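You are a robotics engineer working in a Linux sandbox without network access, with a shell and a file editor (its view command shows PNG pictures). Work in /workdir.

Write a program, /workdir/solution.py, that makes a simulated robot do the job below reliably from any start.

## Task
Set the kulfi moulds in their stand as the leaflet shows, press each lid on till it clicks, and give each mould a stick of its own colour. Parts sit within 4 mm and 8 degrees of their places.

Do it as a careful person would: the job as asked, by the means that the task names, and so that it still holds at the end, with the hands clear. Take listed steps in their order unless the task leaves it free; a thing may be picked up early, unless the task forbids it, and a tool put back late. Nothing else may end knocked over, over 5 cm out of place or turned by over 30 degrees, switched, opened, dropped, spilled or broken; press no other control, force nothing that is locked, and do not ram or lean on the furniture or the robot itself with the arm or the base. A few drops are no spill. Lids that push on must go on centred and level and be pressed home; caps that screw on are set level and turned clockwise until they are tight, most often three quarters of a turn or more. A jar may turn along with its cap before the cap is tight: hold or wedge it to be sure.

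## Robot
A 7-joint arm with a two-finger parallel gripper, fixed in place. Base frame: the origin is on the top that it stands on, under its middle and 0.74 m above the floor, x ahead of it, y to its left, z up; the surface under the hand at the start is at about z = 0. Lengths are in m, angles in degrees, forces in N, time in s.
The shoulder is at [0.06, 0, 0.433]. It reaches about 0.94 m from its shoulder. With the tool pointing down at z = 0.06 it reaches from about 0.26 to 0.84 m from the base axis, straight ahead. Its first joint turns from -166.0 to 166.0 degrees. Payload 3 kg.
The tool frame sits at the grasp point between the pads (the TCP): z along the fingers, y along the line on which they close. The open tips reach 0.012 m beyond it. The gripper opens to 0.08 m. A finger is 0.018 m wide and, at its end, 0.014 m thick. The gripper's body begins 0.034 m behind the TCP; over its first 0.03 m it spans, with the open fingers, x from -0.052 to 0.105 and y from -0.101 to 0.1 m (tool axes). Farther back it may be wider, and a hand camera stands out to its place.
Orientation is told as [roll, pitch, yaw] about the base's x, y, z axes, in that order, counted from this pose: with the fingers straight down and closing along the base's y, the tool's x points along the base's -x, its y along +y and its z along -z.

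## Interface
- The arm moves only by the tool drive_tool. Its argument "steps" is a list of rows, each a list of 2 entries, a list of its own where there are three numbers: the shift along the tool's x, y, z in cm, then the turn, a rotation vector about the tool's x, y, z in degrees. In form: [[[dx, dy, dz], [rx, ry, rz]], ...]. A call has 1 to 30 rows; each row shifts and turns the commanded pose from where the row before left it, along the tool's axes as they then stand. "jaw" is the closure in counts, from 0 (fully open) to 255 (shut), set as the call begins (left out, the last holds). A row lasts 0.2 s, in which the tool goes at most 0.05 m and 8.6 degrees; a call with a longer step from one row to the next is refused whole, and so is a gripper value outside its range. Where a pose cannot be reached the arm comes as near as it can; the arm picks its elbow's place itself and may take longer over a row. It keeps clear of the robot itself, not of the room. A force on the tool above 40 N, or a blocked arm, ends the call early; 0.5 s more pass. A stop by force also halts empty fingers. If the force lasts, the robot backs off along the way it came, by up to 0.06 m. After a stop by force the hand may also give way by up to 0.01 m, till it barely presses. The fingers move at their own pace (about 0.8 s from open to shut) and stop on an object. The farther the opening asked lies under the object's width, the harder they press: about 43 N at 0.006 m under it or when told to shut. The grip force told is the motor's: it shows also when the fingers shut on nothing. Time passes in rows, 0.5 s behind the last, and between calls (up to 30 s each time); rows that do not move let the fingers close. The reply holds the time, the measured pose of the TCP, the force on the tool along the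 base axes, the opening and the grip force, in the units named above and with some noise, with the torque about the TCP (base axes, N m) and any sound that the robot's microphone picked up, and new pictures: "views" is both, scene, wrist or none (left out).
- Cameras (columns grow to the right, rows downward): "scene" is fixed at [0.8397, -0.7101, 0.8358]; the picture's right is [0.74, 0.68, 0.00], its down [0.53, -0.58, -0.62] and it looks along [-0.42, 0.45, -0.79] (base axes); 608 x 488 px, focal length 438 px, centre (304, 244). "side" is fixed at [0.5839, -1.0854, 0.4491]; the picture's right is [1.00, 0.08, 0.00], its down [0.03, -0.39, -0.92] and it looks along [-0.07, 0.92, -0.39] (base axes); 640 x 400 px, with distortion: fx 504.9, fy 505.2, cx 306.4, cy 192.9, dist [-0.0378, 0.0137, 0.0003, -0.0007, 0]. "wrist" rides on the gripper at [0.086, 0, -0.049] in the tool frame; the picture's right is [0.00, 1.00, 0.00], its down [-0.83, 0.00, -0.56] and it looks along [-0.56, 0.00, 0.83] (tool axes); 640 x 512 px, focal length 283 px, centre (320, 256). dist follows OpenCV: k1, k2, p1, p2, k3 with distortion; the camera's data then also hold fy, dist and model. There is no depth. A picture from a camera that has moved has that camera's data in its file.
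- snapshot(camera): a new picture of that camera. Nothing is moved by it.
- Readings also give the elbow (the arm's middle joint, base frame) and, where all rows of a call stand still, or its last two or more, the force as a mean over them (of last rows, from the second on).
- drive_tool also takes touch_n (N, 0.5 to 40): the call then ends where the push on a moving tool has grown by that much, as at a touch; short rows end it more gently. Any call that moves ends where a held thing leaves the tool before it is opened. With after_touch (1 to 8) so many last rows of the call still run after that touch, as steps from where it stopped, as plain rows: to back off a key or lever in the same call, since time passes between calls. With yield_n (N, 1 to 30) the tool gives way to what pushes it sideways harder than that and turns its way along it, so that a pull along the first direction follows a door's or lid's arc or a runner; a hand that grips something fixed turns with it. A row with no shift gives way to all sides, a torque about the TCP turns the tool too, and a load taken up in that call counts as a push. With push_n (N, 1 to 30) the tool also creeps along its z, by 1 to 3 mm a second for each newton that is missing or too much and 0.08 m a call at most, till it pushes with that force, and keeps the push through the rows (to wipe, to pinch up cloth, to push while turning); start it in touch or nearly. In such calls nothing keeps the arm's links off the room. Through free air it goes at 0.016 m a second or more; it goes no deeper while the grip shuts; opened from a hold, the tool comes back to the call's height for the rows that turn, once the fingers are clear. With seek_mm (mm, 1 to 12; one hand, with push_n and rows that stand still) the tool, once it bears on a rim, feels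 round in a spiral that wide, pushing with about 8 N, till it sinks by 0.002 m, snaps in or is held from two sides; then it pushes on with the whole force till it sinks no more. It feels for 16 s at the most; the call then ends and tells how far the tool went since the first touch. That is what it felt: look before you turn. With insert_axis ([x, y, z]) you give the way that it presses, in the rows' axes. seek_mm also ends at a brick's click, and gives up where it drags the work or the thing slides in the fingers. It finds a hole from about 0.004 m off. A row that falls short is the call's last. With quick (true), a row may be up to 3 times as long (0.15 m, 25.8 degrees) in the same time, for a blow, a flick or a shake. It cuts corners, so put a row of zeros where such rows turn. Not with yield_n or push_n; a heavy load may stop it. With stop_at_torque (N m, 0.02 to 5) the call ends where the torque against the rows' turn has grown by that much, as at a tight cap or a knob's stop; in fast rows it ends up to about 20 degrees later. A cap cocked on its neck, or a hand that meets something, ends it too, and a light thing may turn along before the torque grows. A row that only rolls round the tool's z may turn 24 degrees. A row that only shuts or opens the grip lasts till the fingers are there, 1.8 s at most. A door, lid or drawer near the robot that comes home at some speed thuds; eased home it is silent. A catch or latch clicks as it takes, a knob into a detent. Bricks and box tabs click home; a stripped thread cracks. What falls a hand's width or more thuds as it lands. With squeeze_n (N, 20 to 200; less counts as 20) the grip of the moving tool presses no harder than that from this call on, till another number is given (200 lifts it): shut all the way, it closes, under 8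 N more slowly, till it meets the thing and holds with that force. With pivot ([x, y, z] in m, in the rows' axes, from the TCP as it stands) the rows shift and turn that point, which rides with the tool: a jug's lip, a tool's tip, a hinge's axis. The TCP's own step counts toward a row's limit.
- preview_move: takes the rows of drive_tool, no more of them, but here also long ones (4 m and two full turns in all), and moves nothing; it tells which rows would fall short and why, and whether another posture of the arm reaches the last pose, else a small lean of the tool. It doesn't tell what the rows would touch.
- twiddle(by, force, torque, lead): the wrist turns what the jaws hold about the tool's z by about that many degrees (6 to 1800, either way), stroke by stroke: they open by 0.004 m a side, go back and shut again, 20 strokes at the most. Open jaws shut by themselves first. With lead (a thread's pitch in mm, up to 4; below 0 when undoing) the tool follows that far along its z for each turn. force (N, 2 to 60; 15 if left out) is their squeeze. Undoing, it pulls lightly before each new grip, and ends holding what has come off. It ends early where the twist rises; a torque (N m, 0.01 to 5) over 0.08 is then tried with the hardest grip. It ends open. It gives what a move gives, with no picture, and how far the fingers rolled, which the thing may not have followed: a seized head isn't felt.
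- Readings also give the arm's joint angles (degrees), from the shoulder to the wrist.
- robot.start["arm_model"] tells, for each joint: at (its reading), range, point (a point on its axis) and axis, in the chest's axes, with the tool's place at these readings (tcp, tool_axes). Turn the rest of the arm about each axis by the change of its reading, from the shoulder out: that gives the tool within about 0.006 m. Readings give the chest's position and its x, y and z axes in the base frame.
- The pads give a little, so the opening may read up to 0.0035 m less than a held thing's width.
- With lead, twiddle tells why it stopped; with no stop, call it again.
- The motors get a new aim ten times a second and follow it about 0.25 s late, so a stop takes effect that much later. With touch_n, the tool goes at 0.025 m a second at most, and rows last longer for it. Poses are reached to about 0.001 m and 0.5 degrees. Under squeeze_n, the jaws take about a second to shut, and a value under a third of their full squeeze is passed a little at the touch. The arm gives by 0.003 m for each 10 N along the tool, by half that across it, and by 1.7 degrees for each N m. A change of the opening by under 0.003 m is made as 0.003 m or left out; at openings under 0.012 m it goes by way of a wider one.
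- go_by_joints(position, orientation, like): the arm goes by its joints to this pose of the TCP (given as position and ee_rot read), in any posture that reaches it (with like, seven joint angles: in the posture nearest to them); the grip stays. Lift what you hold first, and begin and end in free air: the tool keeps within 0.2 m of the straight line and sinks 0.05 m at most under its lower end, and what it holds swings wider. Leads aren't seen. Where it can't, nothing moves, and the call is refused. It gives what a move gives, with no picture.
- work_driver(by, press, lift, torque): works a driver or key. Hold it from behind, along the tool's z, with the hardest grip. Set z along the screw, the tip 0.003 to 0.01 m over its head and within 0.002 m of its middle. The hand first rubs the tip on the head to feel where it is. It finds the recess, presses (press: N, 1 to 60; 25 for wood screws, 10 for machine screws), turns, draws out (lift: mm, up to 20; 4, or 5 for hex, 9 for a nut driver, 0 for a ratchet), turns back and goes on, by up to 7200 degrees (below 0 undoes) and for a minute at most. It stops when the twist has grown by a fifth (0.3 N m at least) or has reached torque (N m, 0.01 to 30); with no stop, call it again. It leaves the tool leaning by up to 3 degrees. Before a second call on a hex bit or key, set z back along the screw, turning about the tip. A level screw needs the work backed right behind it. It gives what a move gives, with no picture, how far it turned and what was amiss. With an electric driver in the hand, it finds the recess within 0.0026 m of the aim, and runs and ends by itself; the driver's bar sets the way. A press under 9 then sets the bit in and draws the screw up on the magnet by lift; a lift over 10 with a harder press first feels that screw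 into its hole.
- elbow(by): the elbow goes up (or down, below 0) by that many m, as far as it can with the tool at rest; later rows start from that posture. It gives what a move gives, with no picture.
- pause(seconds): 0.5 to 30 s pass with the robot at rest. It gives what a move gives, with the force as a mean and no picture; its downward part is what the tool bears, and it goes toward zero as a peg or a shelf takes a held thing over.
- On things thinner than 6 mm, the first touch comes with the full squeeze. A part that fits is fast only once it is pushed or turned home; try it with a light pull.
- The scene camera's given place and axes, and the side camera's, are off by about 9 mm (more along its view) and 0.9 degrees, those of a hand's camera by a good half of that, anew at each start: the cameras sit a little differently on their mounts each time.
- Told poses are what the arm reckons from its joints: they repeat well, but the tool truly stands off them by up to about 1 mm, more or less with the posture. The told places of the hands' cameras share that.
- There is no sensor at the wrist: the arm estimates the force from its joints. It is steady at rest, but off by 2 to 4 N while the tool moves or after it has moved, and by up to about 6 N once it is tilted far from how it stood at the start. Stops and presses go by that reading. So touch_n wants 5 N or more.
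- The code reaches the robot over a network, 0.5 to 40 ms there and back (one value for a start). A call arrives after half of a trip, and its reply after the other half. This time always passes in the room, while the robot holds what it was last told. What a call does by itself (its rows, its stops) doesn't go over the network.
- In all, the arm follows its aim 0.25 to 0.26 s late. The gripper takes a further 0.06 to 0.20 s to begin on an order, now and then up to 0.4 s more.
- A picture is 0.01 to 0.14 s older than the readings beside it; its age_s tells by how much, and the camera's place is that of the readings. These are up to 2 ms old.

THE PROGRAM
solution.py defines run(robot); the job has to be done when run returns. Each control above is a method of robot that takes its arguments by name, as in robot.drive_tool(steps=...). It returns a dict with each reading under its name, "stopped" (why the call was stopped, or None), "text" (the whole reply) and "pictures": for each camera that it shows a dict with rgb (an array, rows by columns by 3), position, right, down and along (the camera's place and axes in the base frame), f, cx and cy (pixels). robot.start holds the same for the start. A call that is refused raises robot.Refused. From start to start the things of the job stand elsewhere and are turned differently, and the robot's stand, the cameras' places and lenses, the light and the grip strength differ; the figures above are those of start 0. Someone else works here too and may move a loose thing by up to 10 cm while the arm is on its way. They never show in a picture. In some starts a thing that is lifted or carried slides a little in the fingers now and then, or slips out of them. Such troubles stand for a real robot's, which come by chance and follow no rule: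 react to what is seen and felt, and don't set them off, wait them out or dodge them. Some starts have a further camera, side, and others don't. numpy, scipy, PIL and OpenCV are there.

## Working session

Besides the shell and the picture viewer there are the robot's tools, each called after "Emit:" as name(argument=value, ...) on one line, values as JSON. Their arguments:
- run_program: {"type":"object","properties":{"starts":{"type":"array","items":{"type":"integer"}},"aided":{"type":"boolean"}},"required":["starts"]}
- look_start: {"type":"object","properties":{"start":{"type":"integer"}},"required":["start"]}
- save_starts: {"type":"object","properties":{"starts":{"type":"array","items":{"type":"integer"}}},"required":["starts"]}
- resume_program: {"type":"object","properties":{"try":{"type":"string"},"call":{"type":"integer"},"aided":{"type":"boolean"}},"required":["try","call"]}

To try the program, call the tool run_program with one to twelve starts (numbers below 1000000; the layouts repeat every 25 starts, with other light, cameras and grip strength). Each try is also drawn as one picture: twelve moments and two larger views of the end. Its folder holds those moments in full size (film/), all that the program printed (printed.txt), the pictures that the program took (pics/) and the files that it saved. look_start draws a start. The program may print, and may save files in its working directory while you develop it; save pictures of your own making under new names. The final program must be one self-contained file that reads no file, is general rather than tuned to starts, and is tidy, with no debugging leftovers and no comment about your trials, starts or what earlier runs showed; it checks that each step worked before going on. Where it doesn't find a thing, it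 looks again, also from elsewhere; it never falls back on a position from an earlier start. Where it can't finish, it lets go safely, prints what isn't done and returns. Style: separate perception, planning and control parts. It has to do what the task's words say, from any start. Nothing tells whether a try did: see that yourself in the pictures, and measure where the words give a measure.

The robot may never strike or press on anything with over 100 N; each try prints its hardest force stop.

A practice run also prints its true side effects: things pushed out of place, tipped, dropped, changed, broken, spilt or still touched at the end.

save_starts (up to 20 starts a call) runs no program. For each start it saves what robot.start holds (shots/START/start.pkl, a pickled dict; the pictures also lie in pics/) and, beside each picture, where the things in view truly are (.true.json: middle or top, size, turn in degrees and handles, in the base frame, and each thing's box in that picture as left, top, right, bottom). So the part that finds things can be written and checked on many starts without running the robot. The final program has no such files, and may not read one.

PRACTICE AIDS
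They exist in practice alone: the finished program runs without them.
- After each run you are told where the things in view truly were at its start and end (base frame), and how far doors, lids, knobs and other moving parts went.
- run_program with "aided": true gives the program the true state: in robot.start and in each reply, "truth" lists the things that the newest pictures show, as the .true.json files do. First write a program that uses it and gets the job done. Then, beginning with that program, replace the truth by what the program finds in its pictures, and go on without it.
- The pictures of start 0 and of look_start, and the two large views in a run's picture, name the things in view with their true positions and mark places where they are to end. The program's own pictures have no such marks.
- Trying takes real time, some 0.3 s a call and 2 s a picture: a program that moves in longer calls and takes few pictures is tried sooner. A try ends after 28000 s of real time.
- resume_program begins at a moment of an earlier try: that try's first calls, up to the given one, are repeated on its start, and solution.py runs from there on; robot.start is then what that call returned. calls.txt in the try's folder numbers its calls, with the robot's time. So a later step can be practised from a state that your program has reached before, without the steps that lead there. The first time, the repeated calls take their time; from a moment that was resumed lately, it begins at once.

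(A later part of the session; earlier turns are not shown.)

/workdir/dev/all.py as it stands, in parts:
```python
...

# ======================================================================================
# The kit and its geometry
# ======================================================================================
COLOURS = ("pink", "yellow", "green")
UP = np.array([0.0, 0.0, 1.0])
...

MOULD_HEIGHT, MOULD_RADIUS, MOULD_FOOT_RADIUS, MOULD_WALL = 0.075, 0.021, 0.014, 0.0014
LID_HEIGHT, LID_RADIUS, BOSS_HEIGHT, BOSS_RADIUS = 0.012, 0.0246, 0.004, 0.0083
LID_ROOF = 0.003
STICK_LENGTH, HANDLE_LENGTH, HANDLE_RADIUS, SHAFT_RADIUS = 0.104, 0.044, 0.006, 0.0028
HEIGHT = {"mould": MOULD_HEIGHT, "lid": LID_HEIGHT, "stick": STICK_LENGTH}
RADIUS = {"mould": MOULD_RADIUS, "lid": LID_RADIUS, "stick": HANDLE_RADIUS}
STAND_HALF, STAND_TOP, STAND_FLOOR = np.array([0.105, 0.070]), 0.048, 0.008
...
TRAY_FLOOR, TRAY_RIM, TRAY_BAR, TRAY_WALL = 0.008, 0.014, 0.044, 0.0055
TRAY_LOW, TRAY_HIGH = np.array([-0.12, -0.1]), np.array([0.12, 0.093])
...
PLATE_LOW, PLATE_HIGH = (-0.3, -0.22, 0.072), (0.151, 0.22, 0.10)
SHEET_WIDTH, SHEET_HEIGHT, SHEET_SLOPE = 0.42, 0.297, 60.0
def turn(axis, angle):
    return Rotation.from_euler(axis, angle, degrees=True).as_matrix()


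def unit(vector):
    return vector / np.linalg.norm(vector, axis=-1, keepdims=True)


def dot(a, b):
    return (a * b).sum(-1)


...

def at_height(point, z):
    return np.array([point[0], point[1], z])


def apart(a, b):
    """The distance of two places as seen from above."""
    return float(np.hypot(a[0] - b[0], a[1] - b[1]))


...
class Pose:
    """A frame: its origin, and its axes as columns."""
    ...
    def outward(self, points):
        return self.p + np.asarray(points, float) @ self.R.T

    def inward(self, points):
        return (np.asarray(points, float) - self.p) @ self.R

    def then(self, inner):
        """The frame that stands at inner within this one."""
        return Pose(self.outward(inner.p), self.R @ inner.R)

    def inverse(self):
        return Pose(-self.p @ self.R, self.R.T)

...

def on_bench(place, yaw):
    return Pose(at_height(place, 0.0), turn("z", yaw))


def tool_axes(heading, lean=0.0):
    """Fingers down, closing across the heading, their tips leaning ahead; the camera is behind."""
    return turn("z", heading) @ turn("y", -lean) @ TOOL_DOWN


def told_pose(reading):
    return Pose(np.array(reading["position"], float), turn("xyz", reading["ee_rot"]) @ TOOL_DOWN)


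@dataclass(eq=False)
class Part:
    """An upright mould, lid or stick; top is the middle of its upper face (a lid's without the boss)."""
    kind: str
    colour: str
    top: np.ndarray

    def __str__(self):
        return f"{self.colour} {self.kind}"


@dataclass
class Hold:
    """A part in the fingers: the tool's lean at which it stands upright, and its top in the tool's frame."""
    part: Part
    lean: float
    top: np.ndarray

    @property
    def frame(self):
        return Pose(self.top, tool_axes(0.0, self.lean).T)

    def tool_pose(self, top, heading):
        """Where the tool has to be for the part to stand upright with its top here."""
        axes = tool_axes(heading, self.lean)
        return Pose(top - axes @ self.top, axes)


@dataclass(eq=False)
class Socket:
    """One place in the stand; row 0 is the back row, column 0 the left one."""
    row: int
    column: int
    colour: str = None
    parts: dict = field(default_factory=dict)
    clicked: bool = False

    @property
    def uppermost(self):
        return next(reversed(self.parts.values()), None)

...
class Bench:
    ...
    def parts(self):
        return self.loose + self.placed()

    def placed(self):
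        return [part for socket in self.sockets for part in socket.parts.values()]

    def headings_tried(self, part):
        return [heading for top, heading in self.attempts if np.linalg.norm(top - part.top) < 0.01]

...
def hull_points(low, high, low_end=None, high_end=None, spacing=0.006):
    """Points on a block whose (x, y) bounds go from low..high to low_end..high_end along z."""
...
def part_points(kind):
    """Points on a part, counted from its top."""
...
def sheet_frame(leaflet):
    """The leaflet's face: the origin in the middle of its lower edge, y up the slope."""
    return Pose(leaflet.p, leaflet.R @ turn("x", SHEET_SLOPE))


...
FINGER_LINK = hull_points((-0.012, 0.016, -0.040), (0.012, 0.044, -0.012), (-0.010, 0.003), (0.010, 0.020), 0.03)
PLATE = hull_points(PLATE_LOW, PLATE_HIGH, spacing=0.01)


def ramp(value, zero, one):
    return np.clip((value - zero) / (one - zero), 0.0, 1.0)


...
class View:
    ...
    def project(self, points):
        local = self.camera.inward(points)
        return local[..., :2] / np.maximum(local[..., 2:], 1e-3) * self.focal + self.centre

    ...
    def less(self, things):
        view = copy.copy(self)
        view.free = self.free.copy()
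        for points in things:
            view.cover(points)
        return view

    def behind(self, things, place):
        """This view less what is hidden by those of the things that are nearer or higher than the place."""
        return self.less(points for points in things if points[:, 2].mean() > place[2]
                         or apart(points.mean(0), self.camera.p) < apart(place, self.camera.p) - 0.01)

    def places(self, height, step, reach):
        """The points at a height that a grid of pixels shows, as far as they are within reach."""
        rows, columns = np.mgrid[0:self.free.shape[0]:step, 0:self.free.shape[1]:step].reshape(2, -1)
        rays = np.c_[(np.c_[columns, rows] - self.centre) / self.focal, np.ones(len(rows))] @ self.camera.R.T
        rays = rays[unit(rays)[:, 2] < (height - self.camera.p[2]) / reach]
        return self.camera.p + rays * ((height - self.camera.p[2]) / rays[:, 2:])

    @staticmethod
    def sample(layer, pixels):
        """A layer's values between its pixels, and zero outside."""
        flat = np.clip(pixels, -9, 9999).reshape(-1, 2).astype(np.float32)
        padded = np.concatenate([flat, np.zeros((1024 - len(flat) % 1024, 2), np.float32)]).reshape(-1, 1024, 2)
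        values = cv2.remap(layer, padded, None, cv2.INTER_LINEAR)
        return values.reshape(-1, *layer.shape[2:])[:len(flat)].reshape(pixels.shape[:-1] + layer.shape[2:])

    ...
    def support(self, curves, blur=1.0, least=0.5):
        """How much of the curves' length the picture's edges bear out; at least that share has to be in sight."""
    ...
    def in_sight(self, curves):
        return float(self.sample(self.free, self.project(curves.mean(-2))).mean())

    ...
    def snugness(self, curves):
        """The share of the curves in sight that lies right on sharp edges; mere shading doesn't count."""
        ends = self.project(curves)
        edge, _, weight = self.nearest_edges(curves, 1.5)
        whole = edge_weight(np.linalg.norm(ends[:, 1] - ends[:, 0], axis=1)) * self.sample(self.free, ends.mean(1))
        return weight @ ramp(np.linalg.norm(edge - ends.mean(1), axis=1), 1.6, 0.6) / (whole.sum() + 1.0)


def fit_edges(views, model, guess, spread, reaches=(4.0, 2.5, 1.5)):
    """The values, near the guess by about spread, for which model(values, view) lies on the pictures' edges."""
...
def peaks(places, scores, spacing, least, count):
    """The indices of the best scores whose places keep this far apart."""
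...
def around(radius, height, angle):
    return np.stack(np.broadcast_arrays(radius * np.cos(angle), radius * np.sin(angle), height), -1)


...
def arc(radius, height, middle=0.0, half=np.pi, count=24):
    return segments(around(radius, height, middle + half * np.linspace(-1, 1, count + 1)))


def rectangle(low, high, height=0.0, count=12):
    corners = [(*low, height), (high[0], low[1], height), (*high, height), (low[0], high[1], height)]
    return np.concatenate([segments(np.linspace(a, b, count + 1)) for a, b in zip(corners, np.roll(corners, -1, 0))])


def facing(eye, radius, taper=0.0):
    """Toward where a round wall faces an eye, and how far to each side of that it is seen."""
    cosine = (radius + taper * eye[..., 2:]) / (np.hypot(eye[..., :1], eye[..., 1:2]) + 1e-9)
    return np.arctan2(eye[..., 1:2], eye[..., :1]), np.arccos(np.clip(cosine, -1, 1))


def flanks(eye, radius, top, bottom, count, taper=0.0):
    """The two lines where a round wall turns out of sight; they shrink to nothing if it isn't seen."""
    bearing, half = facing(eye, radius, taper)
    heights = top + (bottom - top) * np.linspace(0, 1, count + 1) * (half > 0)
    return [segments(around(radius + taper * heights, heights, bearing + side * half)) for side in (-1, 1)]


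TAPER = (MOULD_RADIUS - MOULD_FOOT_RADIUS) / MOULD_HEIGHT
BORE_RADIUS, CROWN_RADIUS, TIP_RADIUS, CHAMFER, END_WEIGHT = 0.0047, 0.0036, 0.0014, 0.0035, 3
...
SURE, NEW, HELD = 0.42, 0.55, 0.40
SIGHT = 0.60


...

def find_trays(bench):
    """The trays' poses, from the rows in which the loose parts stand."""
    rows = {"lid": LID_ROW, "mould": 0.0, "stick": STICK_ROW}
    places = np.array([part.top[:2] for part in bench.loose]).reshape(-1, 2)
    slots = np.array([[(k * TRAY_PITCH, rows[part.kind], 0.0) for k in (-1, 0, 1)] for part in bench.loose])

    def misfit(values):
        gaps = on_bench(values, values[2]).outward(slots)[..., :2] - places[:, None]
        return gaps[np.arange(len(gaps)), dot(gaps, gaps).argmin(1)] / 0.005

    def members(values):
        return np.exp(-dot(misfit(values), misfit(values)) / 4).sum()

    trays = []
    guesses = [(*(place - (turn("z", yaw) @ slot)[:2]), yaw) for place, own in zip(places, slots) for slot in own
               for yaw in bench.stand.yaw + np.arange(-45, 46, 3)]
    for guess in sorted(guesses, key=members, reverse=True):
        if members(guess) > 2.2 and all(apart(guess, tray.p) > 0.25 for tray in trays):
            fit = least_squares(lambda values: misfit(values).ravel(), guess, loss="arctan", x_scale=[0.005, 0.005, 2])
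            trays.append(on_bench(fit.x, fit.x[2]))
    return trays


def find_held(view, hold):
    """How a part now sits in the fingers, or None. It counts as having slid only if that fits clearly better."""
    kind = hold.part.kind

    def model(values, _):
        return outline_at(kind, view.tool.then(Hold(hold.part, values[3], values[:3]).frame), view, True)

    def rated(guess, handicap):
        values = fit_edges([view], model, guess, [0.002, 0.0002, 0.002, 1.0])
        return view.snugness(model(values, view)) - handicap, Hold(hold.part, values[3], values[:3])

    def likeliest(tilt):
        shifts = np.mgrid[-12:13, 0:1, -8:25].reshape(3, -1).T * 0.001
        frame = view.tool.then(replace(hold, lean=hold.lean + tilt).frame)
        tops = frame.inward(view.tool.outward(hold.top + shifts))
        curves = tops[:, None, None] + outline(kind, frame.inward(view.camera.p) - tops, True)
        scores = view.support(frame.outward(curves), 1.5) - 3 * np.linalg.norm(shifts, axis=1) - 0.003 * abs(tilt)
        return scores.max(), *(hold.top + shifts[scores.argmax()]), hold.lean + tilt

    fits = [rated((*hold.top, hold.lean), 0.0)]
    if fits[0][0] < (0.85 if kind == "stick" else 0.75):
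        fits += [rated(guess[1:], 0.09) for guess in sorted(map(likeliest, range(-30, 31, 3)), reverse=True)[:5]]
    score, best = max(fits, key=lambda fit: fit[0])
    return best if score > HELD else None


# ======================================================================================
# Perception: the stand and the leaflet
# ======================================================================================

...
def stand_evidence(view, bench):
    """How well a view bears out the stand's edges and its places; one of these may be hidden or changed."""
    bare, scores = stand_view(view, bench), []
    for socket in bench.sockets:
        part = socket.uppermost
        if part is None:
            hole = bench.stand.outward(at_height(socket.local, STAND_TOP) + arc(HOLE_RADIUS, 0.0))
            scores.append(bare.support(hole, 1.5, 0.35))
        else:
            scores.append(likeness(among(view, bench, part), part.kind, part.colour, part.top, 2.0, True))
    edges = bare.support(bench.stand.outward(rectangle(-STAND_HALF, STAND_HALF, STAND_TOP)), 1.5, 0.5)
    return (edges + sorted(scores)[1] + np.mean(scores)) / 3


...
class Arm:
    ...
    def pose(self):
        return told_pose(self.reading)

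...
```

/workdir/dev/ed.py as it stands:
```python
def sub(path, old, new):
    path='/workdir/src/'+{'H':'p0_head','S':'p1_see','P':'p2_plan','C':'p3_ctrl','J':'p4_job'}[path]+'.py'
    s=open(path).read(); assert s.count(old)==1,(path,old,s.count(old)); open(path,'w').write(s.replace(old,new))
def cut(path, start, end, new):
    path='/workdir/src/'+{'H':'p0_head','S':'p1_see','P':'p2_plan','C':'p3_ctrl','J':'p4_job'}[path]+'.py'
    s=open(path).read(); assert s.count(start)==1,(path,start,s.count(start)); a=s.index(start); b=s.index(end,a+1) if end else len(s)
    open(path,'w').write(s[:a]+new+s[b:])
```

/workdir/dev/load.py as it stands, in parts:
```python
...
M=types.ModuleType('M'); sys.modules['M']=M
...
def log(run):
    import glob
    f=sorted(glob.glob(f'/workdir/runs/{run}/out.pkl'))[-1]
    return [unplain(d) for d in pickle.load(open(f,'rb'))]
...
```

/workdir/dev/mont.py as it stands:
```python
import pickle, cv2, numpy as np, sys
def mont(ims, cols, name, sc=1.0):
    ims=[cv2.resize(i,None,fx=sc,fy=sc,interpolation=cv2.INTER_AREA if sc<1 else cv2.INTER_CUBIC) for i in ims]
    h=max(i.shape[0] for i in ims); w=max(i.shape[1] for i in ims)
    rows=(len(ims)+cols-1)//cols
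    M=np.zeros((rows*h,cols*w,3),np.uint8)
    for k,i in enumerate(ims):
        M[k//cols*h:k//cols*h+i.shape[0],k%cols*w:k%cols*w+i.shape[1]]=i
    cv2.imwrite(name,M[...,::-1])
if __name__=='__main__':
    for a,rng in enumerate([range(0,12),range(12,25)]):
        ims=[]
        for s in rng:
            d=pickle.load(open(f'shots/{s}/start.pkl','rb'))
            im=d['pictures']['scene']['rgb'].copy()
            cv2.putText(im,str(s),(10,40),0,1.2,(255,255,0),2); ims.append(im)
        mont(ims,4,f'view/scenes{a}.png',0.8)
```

View /workdir/view/a.png

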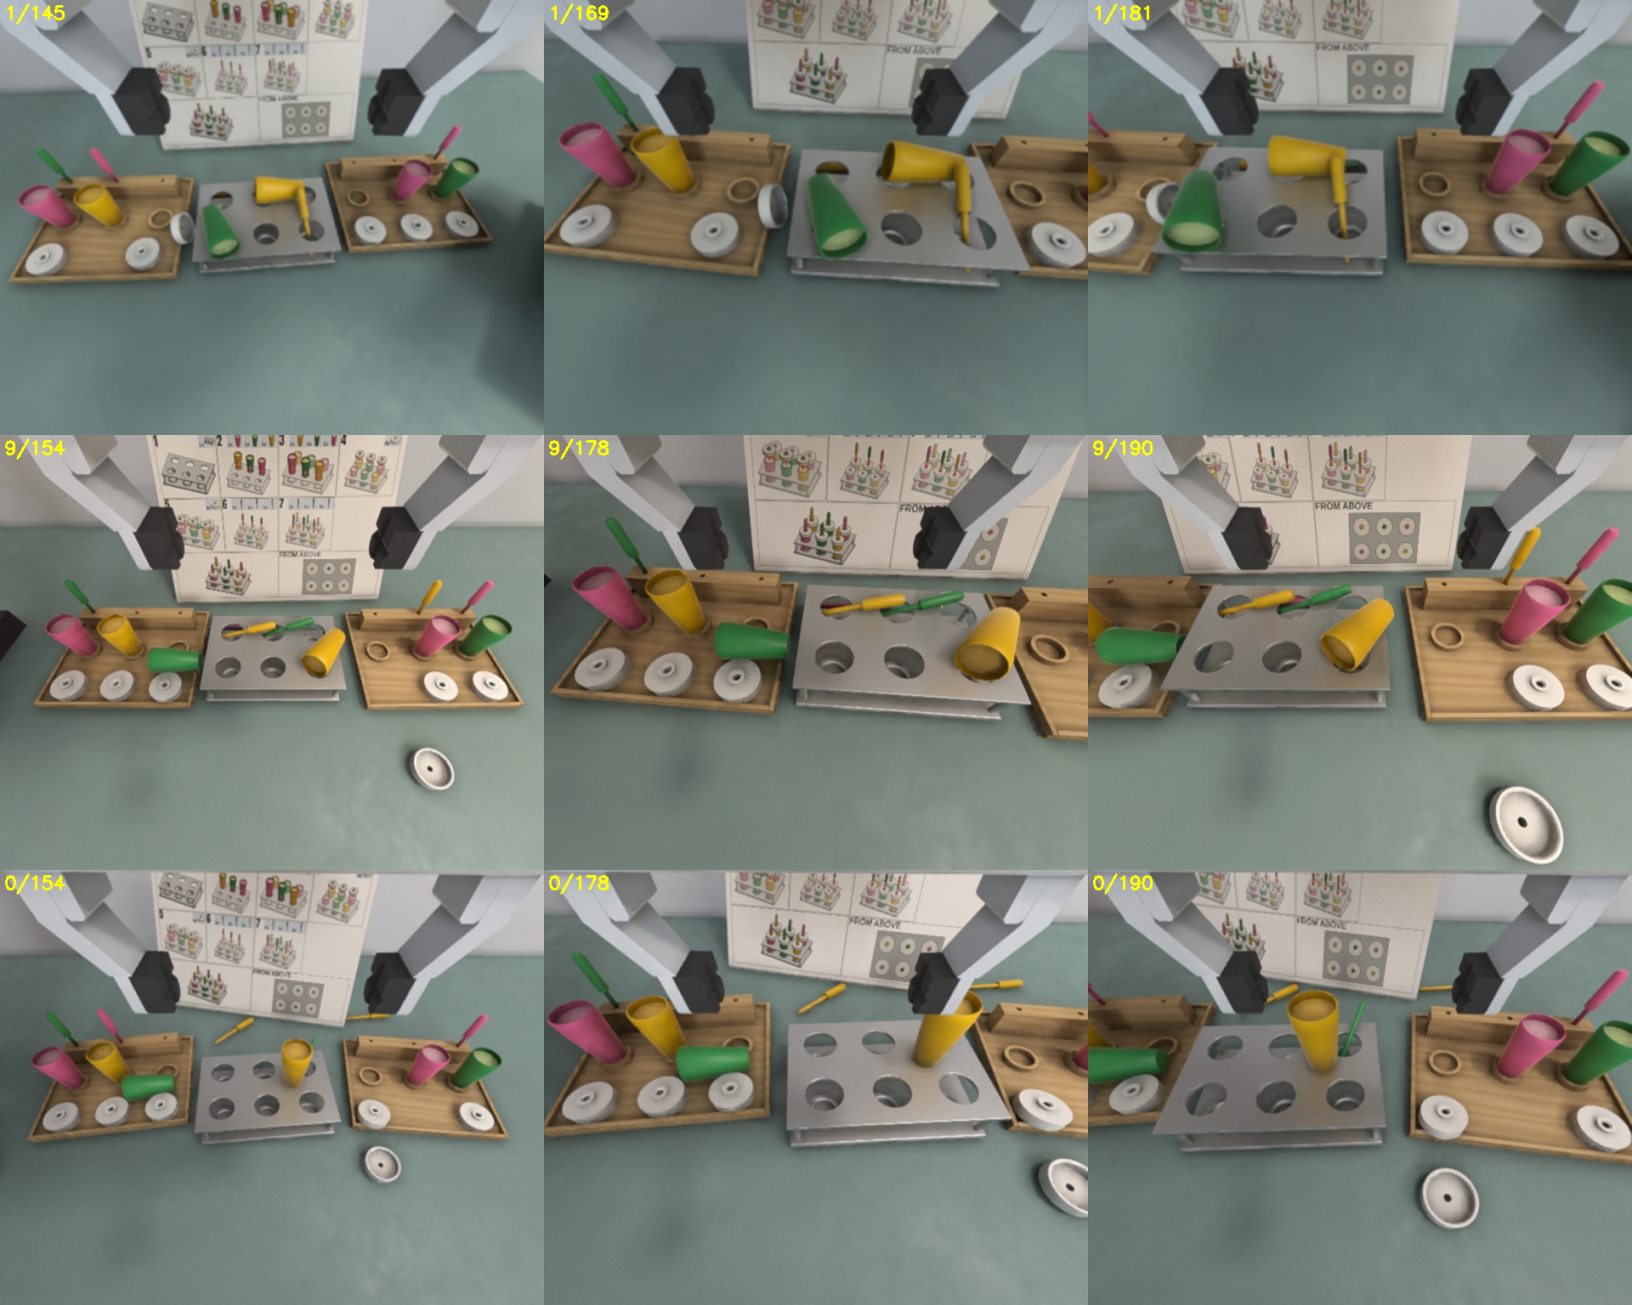

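```bash
cd /workdir/dev && mkdir -p ../bak && cp -r ../src ../bak/src_015 && cat > e3.py <<'EOF'
from ed import *
# ---------- head ----------
sub('H','''MOULD_HEIGHT, MOULD_RADIUS, MOULD_FOOT_RADIUS, MOULD_WALL = 0.075, 0.021, 0.014, 0.0014
LID_HEIGHT, LID_RADIUS, BOSS_HEIGHT, BOSS_RADIUS = 0.012, 0.0246, 0.004, 0.0083
LID_ROOF = 0.003
''','''MOULD_HEIGHT, MOULD_RADIUS, MOULD_FOOT_RADIUS = 0.075, 0.021, 0.014
LID_HEIGHT, LID_RADIUS, LID_ROOF, BOSS_HEIGHT, BOSS_RADIUS = 0.012, 0.0246, 0.003, 0.004, 0.0085
''')
sub('H','''def at_height(point, z):''','''def axes_along(axis):
    """The axes that the least rotation of the vertical onto this direction gives; there may be many at once."""
    level = np.hypot(axis[..., 0], axis[..., 1]) + 1e-12
    hinge = np.cross(UP, axis + [1e-12, 0.0, 0.0]) / level[..., None]
    return Rotation.from_rotvec(hinge * np.arctan2(level, axis[..., 2])[..., None]).as_matrix()


def tilt_of(direction):
    return float(np.degrees(np.arccos(np.clip(direction[2], -1, 1))))


def at_height(point, z):''')
cut('H','@dataclass(eq=False)\nclass Part:','@dataclass(eq=False)\nclass Socket','''@dataclass(eq=False)
class Part:
    """A mould, lid or stick: the middle of its upper face (a lid's without the boss), and its axes, z upward.

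    While a pose is searched for, top and axes may hold many at once.
    """
    kind: str
    colour: str
    top: np.ndarray
    axes: np.ndarray = field(default_factory=lambda: np.eye(3))
    doubtful: bool = False

    @property
    def frame(self):
        return Pose(self.top, self.axes)

    @property
    def middle(self):
        return self.top - self.axes[..., 2] * HEIGHT[self.kind] / 2

    @property
    def tilt(self):
        return tilt_of(self.axes[:, 2])

    @property
    def points(self):
        return self.frame.outward(part_points(self.kind))

    def moved(self, shift):
        return replace(self, top=self.top + shift)

    def laid(self, middle, axis):
        return replace(self, top=middle + axis * HEIGHT[self.kind] / 2, axes=axes_along(axis))

    def __str__(self):
        return f"{self.colour} {self.kind}"


@dataclass
class Hold:
    """A part in the fingers: its top in the tool's frame, and the lean and roll of the tool against it."""
    part: Part
    top: np.ndarray
    lean: float
    roll: float = 0.0

    @property
    def frame(self):
        return Pose(self.top, tool_axes(0.0, self.lean).T @ turn("x", self.roll))

    def carried(self, tool):
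        """The part where it is with the tool at this pose."""
        frame = tool.then(self.frame)
        return replace(self.part, top=frame.p, axes=frame.R)

    def tool_pose(self, top, heading):
        """Where the tool has to be for the part to stand upright with its top here."""
        return Pose(top, turn("z", heading)).then(self.frame.inverse())


''')
sub('H',"    def headings_tried(self, part):\n        return [heading for top, heading in self.attempts if np.linalg.norm(top - part.top) < 0.01]","    def headings_tried(self, part):\n        return [heading for top, heading in self.attempts if np.linalg.norm(top - part.top) < 0.008]")
# ---------- see ----------
cut('S','TAPER = (MOULD_RADIUS - MOULD_FOOT_RADIUS)','def find_trays(bench):','''def end_rim(eye, radius, height, side, count, taper=0.0, share=1.0):
    """Where a top (side 1) or a bottom (side -1) stands against the background: the far edge if its face is seen."""
    bearing, half = facing(eye - height * UP, radius, taper)
    seen = side * (eye[..., 2:] - height) > 0
    return arc(radius, height, bearing + np.pi * seen, share * np.where(seen, np.pi - half, half), count)


MOUTH_RADIUS, BELLY_RADIUS, BELLY, HEEL = 0.0196, 0.0188, -0.030, -0.0742
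BORE_RADIUS, SKIRT_RADIUS = 0.0050, 0.0210
CROWN_RADIUS, TIP_RADIUS, CHAMFER, END_WEIGHT = 0.0035, 0.0014, 0.0038, 3


def mould_outline(eye, whole):
    upper = (BELLY_RADIUS - MOULD_RADIUS) / BELLY
    lower = (MOULD_FOOT_RADIUS - BELLY_RADIUS) / (HEEL - BELLY)
    bearing, half = facing(eye, MOULD_RADIUS, upper)
    curves = [end_rim(eye, MOULD_RADIUS, 0.0, 1, 24, upper),
              arc(MOUTH_RADIUS, 0.0, bearing, 0.7 * half * (eye[..., 2:] > 0), 8),
              *flanks(eye, MOULD_RADIUS, 0.0, BELLY, 6, upper)]
    if whole:
        curves += [end_rim(eye, MOULD_FOOT_RADIUS, HEEL, -1, 10, lower),
                   *flanks(eye, BELLY_RADIUS - lower * BELLY, BELLY, HEEL, 9, lower)]
    return curves


def bore_in_sight(eye):
    """The height of that end of a lid's bore which faces the eye, and whether it shows."""
    rise = eye[..., 2:] / np.linalg.norm(eye, axis=-1, keepdims=True)
    return np.where(rise > 0, BOSS_HEIGHT, -LID_ROOF), (rise > 0.15) | (rise < -0.55)


def lid_outline(eye, whole):
    bearing, half = facing(eye, LID_RADIUS)
    height, shows = bore_in_sight(eye)
    curves = [end_rim(eye, LID_RADIUS, 0.0, 1, 20), end_rim(eye, LID_RADIUS, -LID_HEIGHT, -1, 16),
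              arc(BORE_RADIUS, height, bearing, np.pi * shows, 10), *flanks(eye, LID_RADIUS, 0.0, -LID_HEIGHT, 3)]
    if whole:
        above, below = eye[..., 2:] > 0, eye[..., 2:] < -LID_HEIGHT
        curves += [arc(LID_RADIUS, 0.0, bearing, half * above, 12),
                   arc(BOSS_RADIUS, BOSS_HEIGHT, bearing, np.pi * above, 12),
                   arc(BOSS_RADIUS, 0.0, bearing, half * above, 6),
                   arc(SKIRT_RADIUS, -LID_HEIGHT, bearing, np.pi * below, 18)]
    return curves


def stick_outline(eye, whole):
    steep = facing(eye, CROWN_RADIUS, (CROWN_RADIUS - HANDLE_RADIUS) / CHAMFER)[1] >= np.pi
    ends = [end_rim(eye, np.where(steep, HANDLE_RADIUS, CROWN_RADIUS), -CHAMFER * steep * 1.0, 1, 5, share=0.6),
            end_rim(eye, HANDLE_RADIUS, -HANDLE_LENGTH, -1, 6, share=0.8)]
    curves = flanks(eye, HANDLE_RADIUS, -CHAMFER - 0.001, -HANDLE_LENGTH, 10)
    if whole:
        tip, taper = STICK_LENGTH * UP, (SHAFT_RADIUS - TIP_RADIUS) / CHAMFER
        point = flanks(eye + tip, TIP_RADIUS, 0.85 * CHAMFER, 0.15 * CHAMFER, 3, taper)
        ends += 2 * [curve - tip for curve in point + [end_rim(eye + tip, TIP_RADIUS, 0.0, -1, 2, share=0.7)]]
        curves += flanks(eye, SHAFT_RADIUS, -HANDLE_LENGTH - 0.012, CHAMFER - STICK_LENGTH, 10)
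    return curves + END_WEIGHT * ends


def eye_of(view, part):
    """Where the camera is in the part's frame."""
    return np.einsum("...ji,...j->...i", part.axes, view.camera.p - part.top)


def on_part(part, points):
    return part.top[..., None, :] + points @ np.swapaxes(part.axes, -1, -2)


def outline(view, part, whole=False):
    """A part's edges as the view would show them; with whole also the faint ones and those a holder would hide."""
    shape = {"mould": mould_outline, "lid": lid_outline, "stick": stick_outline}[part.kind]
    curves = np.concatenate(shape(eye_of(view, part), whole), -3)
    return on_part(part, curves.reshape(*curves.shape[:-3], -1, 3)).reshape(curves.shape)


def painted_points(view, part, whole=False):
    """Points of a part that show its colour."""
    eye = eye_of(view, part)
    bearing, half = facing(eye, MOULD_RADIUS, (BELLY_RADIUS - MOULD_RADIUS) / BELLY)
    if part.kind == "mould":
        fan, depth = np.tile([-0.6, 0.0, 0.6], 3), np.repeat([-0.004, -0.014, -0.024], 3) * (2.7 if whole else 1.0)
        points = np.concatenate([around(MOULD_RADIUS + 0.09 * depth, depth, bearing + half * fan),
                                 around(MOUTH_RADIUS, -0.003, bearing + np.pi + fan[:3])], -2)
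    elif part.kind == "lid":
        points = around(0.018, -0.003, bearing + np.linspace(0, 2 * np.pi, 10, endpoint=False))
    else:
        points = around(0.0, np.linspace(-0.002, 0.006 - (STICK_LENGTH if whole else HANDLE_LENGTH), 7), bearing)
    return on_part(part, points)


def hulls(parts, floor=0.0):
    """Convex sets of points that stand for the parts, from a height upward."""
    return [np.maximum(part.points, [-np.inf, -np.inf, floor]) for part in parts]


# ======================================================================================
# Perception: moulds, lids and sticks
# ======================================================================================

SURE, NEW, HELD = 0.42, 0.55, 0.40
SIGHT, ROOM = 0.60, 1.0
UPRIGHT = 3.5


def paint_share(view, part, whole=False):
    """How much of a part has its colour in the picture; a lid's bore has to be dark."""
    pixels = view.project(painted_points(view, part, whole))
    seen = view.sample(view.free, pixels)
    share = dot(view.sample(view.paint[part.colour], pixels), seen) / np.maximum(seen.sum(-1), 0.5 * seen.shape[-1])
    if part.kind == "lid":
        height, shows = bore_in_sight(eye_of(view, part))
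        bore = view.project(part.top + height * part.axes[..., 2])
        face = np.median(view.sample(view.image, pixels).sum(-1), axis=-1)
        dark = ramp(view.sample(view.image, bore).sum(-1) / (face + 1), 0.92, 0.75)
        share = share * np.maximum(dark, 0.7 - view.sample(view.free, bore) * shows[..., 0])
    return share


def likeness(view, part, blur=1.0, known=False, whole=False):
    """How well a part fits the picture, from 0 to 1; less need show of a known one."""
    paint = 0.2 if known and part.kind == "mould" else 0.75
    return (np.maximum(view.support(outline(view, part, whole), blur, 0.35 if known else 0.8), 0)
            * ramp(paint_share(view, part, whole), paint / 4, paint))


def refine(views, part):
    """The part, slid along the bench till it lies on the pictures' edges."""
    def model(values, view):
        return outline(view, part.moved(at_height(values, 0.0)), part.tilt > 25)
    return part.moved(at_height(fit_edges(views, model, [0.0, 0.0], [0.01, 0.01]), 0.0))


def among(view, bench, part):
    """The view less what the other parts, the stand's top and the robot's plate hide of this one."""
    ends = np.array([view.camera.p, part.top, part.middle])
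    if (ends.min(0) < np.add(PLATE_HIGH, 0.02)).all() and (ends.max(0) > np.subtract(PLATE_LOW, 0.02)).all():
        view = view.less([PLATE])
    if part.top[2] < STAND_TOP - 0.005:
        view = view.less([bench.stand.outward(rectangle(-STAND_HALF, STAND_HALF, STAND_TOP)[:, 0])])
    others = hulls(other for other in bench.loose if other is not part)
    others += hulls((other for other in bench.placed() if other is not part), STAND_TOP)
    return view.behind([points for points in others if points[:, 2].max() > part.top[2] - 0.001
                        or apart(points.mean(0), part.top) > 0.01], part.top)


def locate(views, bench, part, least=SURE):
    """The top of a part that the newest view shows about where it was thought to be, or None."""
    views, whole = [among(view, bench, part) for view in views], part.tilt > 25
    shifts = np.mgrid[-6:7, -6:7, 0:1].reshape(3, -1).T * 0.001
    scores = likeness(views[-1], part.moved(shifts), 2.0, True, whole) - 5 * np.linalg.norm(shifts, axis=1)
    found = refine(views, part.moved(shifts[scores.argmax()]))
    return found.top if likeness(views[-1], found, 1.5, True, whole) > least else None


def standing_heights(bench, kind, places):
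    """How high the tops of parts are that stand at these places: on a tray or the stand's floor, or beside them."""
    on_tray = (np.abs(bench.stand.inward(places)[:, :2]) < STAND_HALF).all(1) | (not bench.trays)
    for tray in bench.trays:
        spots = tray.inward(places)[:, :2]
        on_tray |= ((spots > TRAY_LOW) & (spots < TRAY_HIGH)).all(1)
    return HEIGHT[kind] + TRAY_FLOOR * on_tray


def find_parts(view, bench):
    """The upright parts in a view besides the known ones. What one part explains is not counted for another."""
    rest, rated, found = view.less(hulls(bench.parts())), [], []
    for kind in HEIGHT:
        places = np.concatenate([
            grid[np.abs(standing_heights(bench, kind, grid) - grid[:, 2]) < 0.001]
            for grid in (rest.places(HEIGHT[kind] + floor, 2, SIGHT) for floor in (0.0, TRAY_FLOOR))])
        for colour in ("white",) if kind == "lid" else COLOURS:
            tops = places[paint_share(rest, Part(kind, colour, places)) > 0.4]
            scores = likeness(view, Part(kind, colour, tops), 1.5) if len(tops) else tops[:, 0]
            for index in peaks(tops, scores, RADIUS[kind], 0.35, 10):
                part = refine([view], Part(kind, colour, tops[index], doubtful=bool(bench.trays)))
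                rated.append((likeness(view, part), part))
    for score, part in sorted(rated, key=lambda entry: -entry[0]):
        if score > NEW and rest.sample(rest.free, rest.project(painted_points(view, part))).mean() > 0.5:
            found.append(part)
            rest = rest.less(hulls([part]))
    return found


def share_in_sight(view, bench, part):
    return among(view, bench, part).in_sight(outline(view, part))


def plain_to_see(view, bench, part):
    return share_in_sight(view, bench, part) > 0.85 and np.linalg.norm(part.top - view.camera.p) < SIGHT


def take_stock(bench, view):
    """Bring the list of loose parts in line with a view."""
    for part in [part for part in bench.loose if plain_to_see(view, bench, part)]:
        top = locate([view], bench, part)
        if top is None:
            bench.loose.remove(part)
        else:
            part.top = top
    for part in find_parts(view, bench):
        if all(np.linalg.norm(part.top - other.top) > RADIUS[part.kind] for other in bench.parts()):
            bench.loose.append(part)


def search_pose(views, part, middles):
    """The score and the pose, of any tilt, in which a part with its middle about these places best fits the views.

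    Many poses are drawn, and the best breed new ones ever closer to themselves.
    """
    def rated(measure, middles, axes):
        return np.concatenate([np.mean([measure(view, part.laid(middles[k:k + 5000], axes[k:k + 5000]))
                                        for view in views], 0) for k in range(0, len(axes), 5000)])

    def painted(points):
        shares = [view.sample(view.paint[part.colour] * view.free, view.project(points)) for view in views]
        return np.sort(shares, 0)[-2:].min(0)

    middles, draw = middles[painted(middles) > 0.5], np.random.default_rng(0)
    if not len(middles):
        return 0.0, part
    middles, axes = draw.choice(middles, 400000), unit(draw.normal(size=(400000, 3)))
    reach = 0.45 * HEIGHT[part.kind] * axes
    best = np.argsort(-painted(middles + reach) - painted(middles - reach), kind="stable")[:DRAWS[part.kind]]
    for blur, shift, tip in ((3.5, 0.004, 0.1), (3.0, 0.003, 0.07), (2.0, 0.002, 0.05), (1.5, 0.001, 0.03), (1.5, 0, 0)):
        middles, axes = middles[best], axes[best]
        scores = rated(lambda view, poses: likeness(view, poses, blur, whole=True), middles, axes)
        parents = peaks(np.c_[middles, 0.03 * axes], scores, shift + 0.002, -1.0, 100)
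        middles, axes = np.repeat(middles[parents], 30, 0), np.repeat(axes[parents], 30, 0)
        child = (np.arange(len(axes)) % 30 > 0)[:, None]
        middles = middles + child * draw.normal(size=axes.shape) * [shift, shift, 2 * shift]
        axes = unit(axes + child * draw.normal(size=axes.shape) * tip * (2.5 if part.kind == "lid" else 1))
        axes[1::30] *= -1
        best = np.arange(len(axes))
    fits = [refine_freely(views, part.laid(middles[k], axes[k])) for k in range(0, min(len(axes), 120), 30)]
    scores = [np.mean([likeness(view, fit, 1.0, whole=True) for view in views]) for fit in fits]
    return max(scores), fits[np.argmax(scores)]


DRAWS = {"mould": 8000, "lid": 25000, "stick": 8000}


def refine_freely(views, part):
    def posed(values):
        return part.laid(part.middle + values[:3], unit(part.axes @ [values[3], values[4], 1.0]))
    return posed(fit_edges(views, lambda values, view: outline(view, posed(values), True), np.zeros(5),
                           [0.005, 0.005, 0.005, 0.15, 0.15]))


def uncluttered(view, bench, part):
    """The view less the leaflet and the known parts other than this one."""
    sheet = sheet_frame(bench.leaflet).outward(rectangle((-SHEET_WIDTH / 2, 0.02), (SHEET_WIDTH / 2, SHEET_HEIGHT)))
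    return view.less([sheet[:, 0]] + hulls(other for other in bench.loose if other is not part)
                     + hulls((other for other in bench.placed() if other is not part), STAND_TOP))


def spot_stray(view, bench, kind, colour):
    """A rough guess at a part that lies anyhow somewhere in the view, or None."""
    part = Part(kind, colour, np.zeros(3), doubtful=True)
    middles = np.concatenate([view.places(height, 2, SIGHT) for height in (0.012, 0.025, 0.055, 0.09)])
    score, part = search_pose([uncluttered(view, bench, part)], part, middles)
    return part if score > STRAY else None


def pin_down(views, bench, guess):
    """The part that views from several sides show near a rough guess, or None."""
    middles = np.mgrid[-0.05:0.05:0.002, -0.05:0.05:0.002, 0.004:0.13:0.002].reshape(3, -1).T
    score, part = search_pose([uncluttered(view, bench, guess) for view in views], guess,
                              middles + at_height(guess.middle, 0.0))
    if score < STRAY:
        return None
    return replace(part.laid(part.middle, UP) if part.tilt < UPRIGHT else part, doubtful=False)


STRAY = 0.35


''')
cut('S','def find_held(view, hold):','# ======================================================================================\n# Perception: the stand','''def find_held(view, hold):
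    """How a part now sits in the fingers, or None. It may have slid down; other changes need clear evidence."""
    def held(values):
        return Hold(hold.part, values[:3], *values[3:])

    def model(values, _):
        return outline(view, held(values).carried(view.tool), True)

    def likeliest(tilt, shifts):
        part = replace(hold, lean=hold.lean + tilt).carried(view.tool).moved(shifts @ view.tool.R.T)
        scores = view.support(outline(view, part, True), 1.5) - 3 * np.linalg.norm(shifts, axis=1) - 0.003 * abs(tilt)
        return scores.max(), *(hold.top + shifts[scores.argmax()]), hold.lean + tilt, hold.roll

    def rated(guess, spread, handicap):
        values = fit_edges([view], model, guess, spread, (3.0, 2.0, 1.5))
        return view.snugness(model(values, view)) - handicap, held(values)

    tight, loose = [0.0002, 0.0002, 0.0005, 0.25, 0.25], [0.002, 0.0004, 0.002, 1.0, 1.0]
    slides = np.outer(np.arange(-0.002, 0.025, 0.0005), view.tool.R.T @ -UP)
    fits = [rated(likeliest(0, slides)[1:], tight, 0.0)]
    if fits[0][0] < 0.7:
        shifts = np.mgrid[-12:13, 0:1, -12:25].reshape(3, -1).T * 0.001
        guesses = sorted((likeliest(tilt, shifts) for tilt in range(-30, 31, 3)), reverse=True)
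        fits += [rated(guess[1:], loose, 0.15) for guess in guesses[:5]]
    score, best = max(fits, key=lambda fit: fit[0])
    return best if score > HELD else None


''')
sub('S',"scores.append(likeness(among(view, bench, part), part.kind, part.colour, part.top, 2.0, True))","scores.append(likeness(among(view, bench, part), part, 2.0, True))")
sub('S','''        rays = rays[unit(rays)[:, 2] < (height - self.camera.p[2]) / reach]
        return self.camera.p + rays * ((height - self.camera.p[2]) / rays[:, 2:])''','''        rays = rays[unit(rays)[:, 2] < (height - self.camera.p[2]) / reach]
        points = self.camera.p + rays * ((height - self.camera.p[2]) / rays[:, 2:])
        return points[np.hypot(points[:, 0], points[:, 1]) < WORKSPACE]''')
sub('S',"SIGHT, ROOM = 0.60, 1.0\n","SIGHT = 0.60\n")
sub('S',"PLATE = hull_points(PLATE_LOW, PLATE_HIGH, spacing=0.01)\n","PLATE = hull_points(PLATE_LOW, PLATE_HIGH, spacing=0.01)\nWORKSPACE = 1.05\n")
sub('H','''def on_bench(place, yaw):''','''ORIGIN = Pose(np.zeros(3), np.eye(3))


def on_bench(place, yaw):''')
EOF
python e3.py && cat > t23.py <<'EOF'
# fit the shape constants with true heights
from load import *
TRUE={'mould':.083,'stick':.112,'lid':.020}
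S={'mould':[],'stick':[],'lid':[]}
for run in ('015_start101','015_start105','015_start109','015_start110','015_start112','015_start121','015_start114'):
    L=log(run); cur=[]
    for i,d in enumerate(L[:-2]):
        h=d['state'][1]
        if 'choose_move' in d['where']: cur=[]; first=None
        if d.get('pictures') and 'pick' in d['where']: cur.append(view(d))
        if h and 'pick' in d['where'] and first is None:
            first=L[i-1]; p=M.Part(h.part.kind,h.part.colour,M.at_height(h.part.top,TRUE[h.part.kind])); tool=M.told_pose(first); held=[]
            S[p.kind].append([p,cur,tool,h.lean,held])
        if h and d.get('pictures') and 'take_aim' in d['where'] and not held: held.append(view(d))
names={'mould':['MOULD_RADIUS','MOUTH_RADIUS','BELLY_RADIUS','MOULD_FOOT_RADIUS','HEEL'],'stick':['CROWN_RADIUS','HANDLE_LENGTH','STICK_LENGTH','HANDLE_RADIUS','SHAFT_RADIUS','CHAMFER'],'lid':['LID_RADIUS','LID_HEIGHT','BOSS_HEIGHT','BOSS_RADIUS','BORE_RADIUS']}
for kind,ns in names.items():
  for it in range(2):
    vs=[]
    for p,cur,tool,lean,held in S[kind]:
        q=M.refine(cur,p)
        for v in cur[-1:]: v.part=q; v.whole=False; vs.append(v)
        for v in held: v.part=M.Hold(q,tool.inward(q.top)*[1,0,1],lean).carried(v.tool); v.whole=True; vs.append(v)
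    g=[getattr(M,n) for n in ns]
    def model(x,v):
        for n,a in zip(ns,x): setattr(M,n,a)
        return M.outline(v,v.part.moved(v.part.axes[:,2]*x[-1]*v.whole),v.whole)
    x=M.fit_edges(vs,model,g+[0],[.0005]*(len(g)+1),(3,2)); model(x,vs[0])
    print(kind,len(vs),dict(zip(ns+['dz held'],(x*1e3).round(2).tolist())))
EOF
python t23.py
```

```text
bash:  5673 Killed                     python t23.py
```

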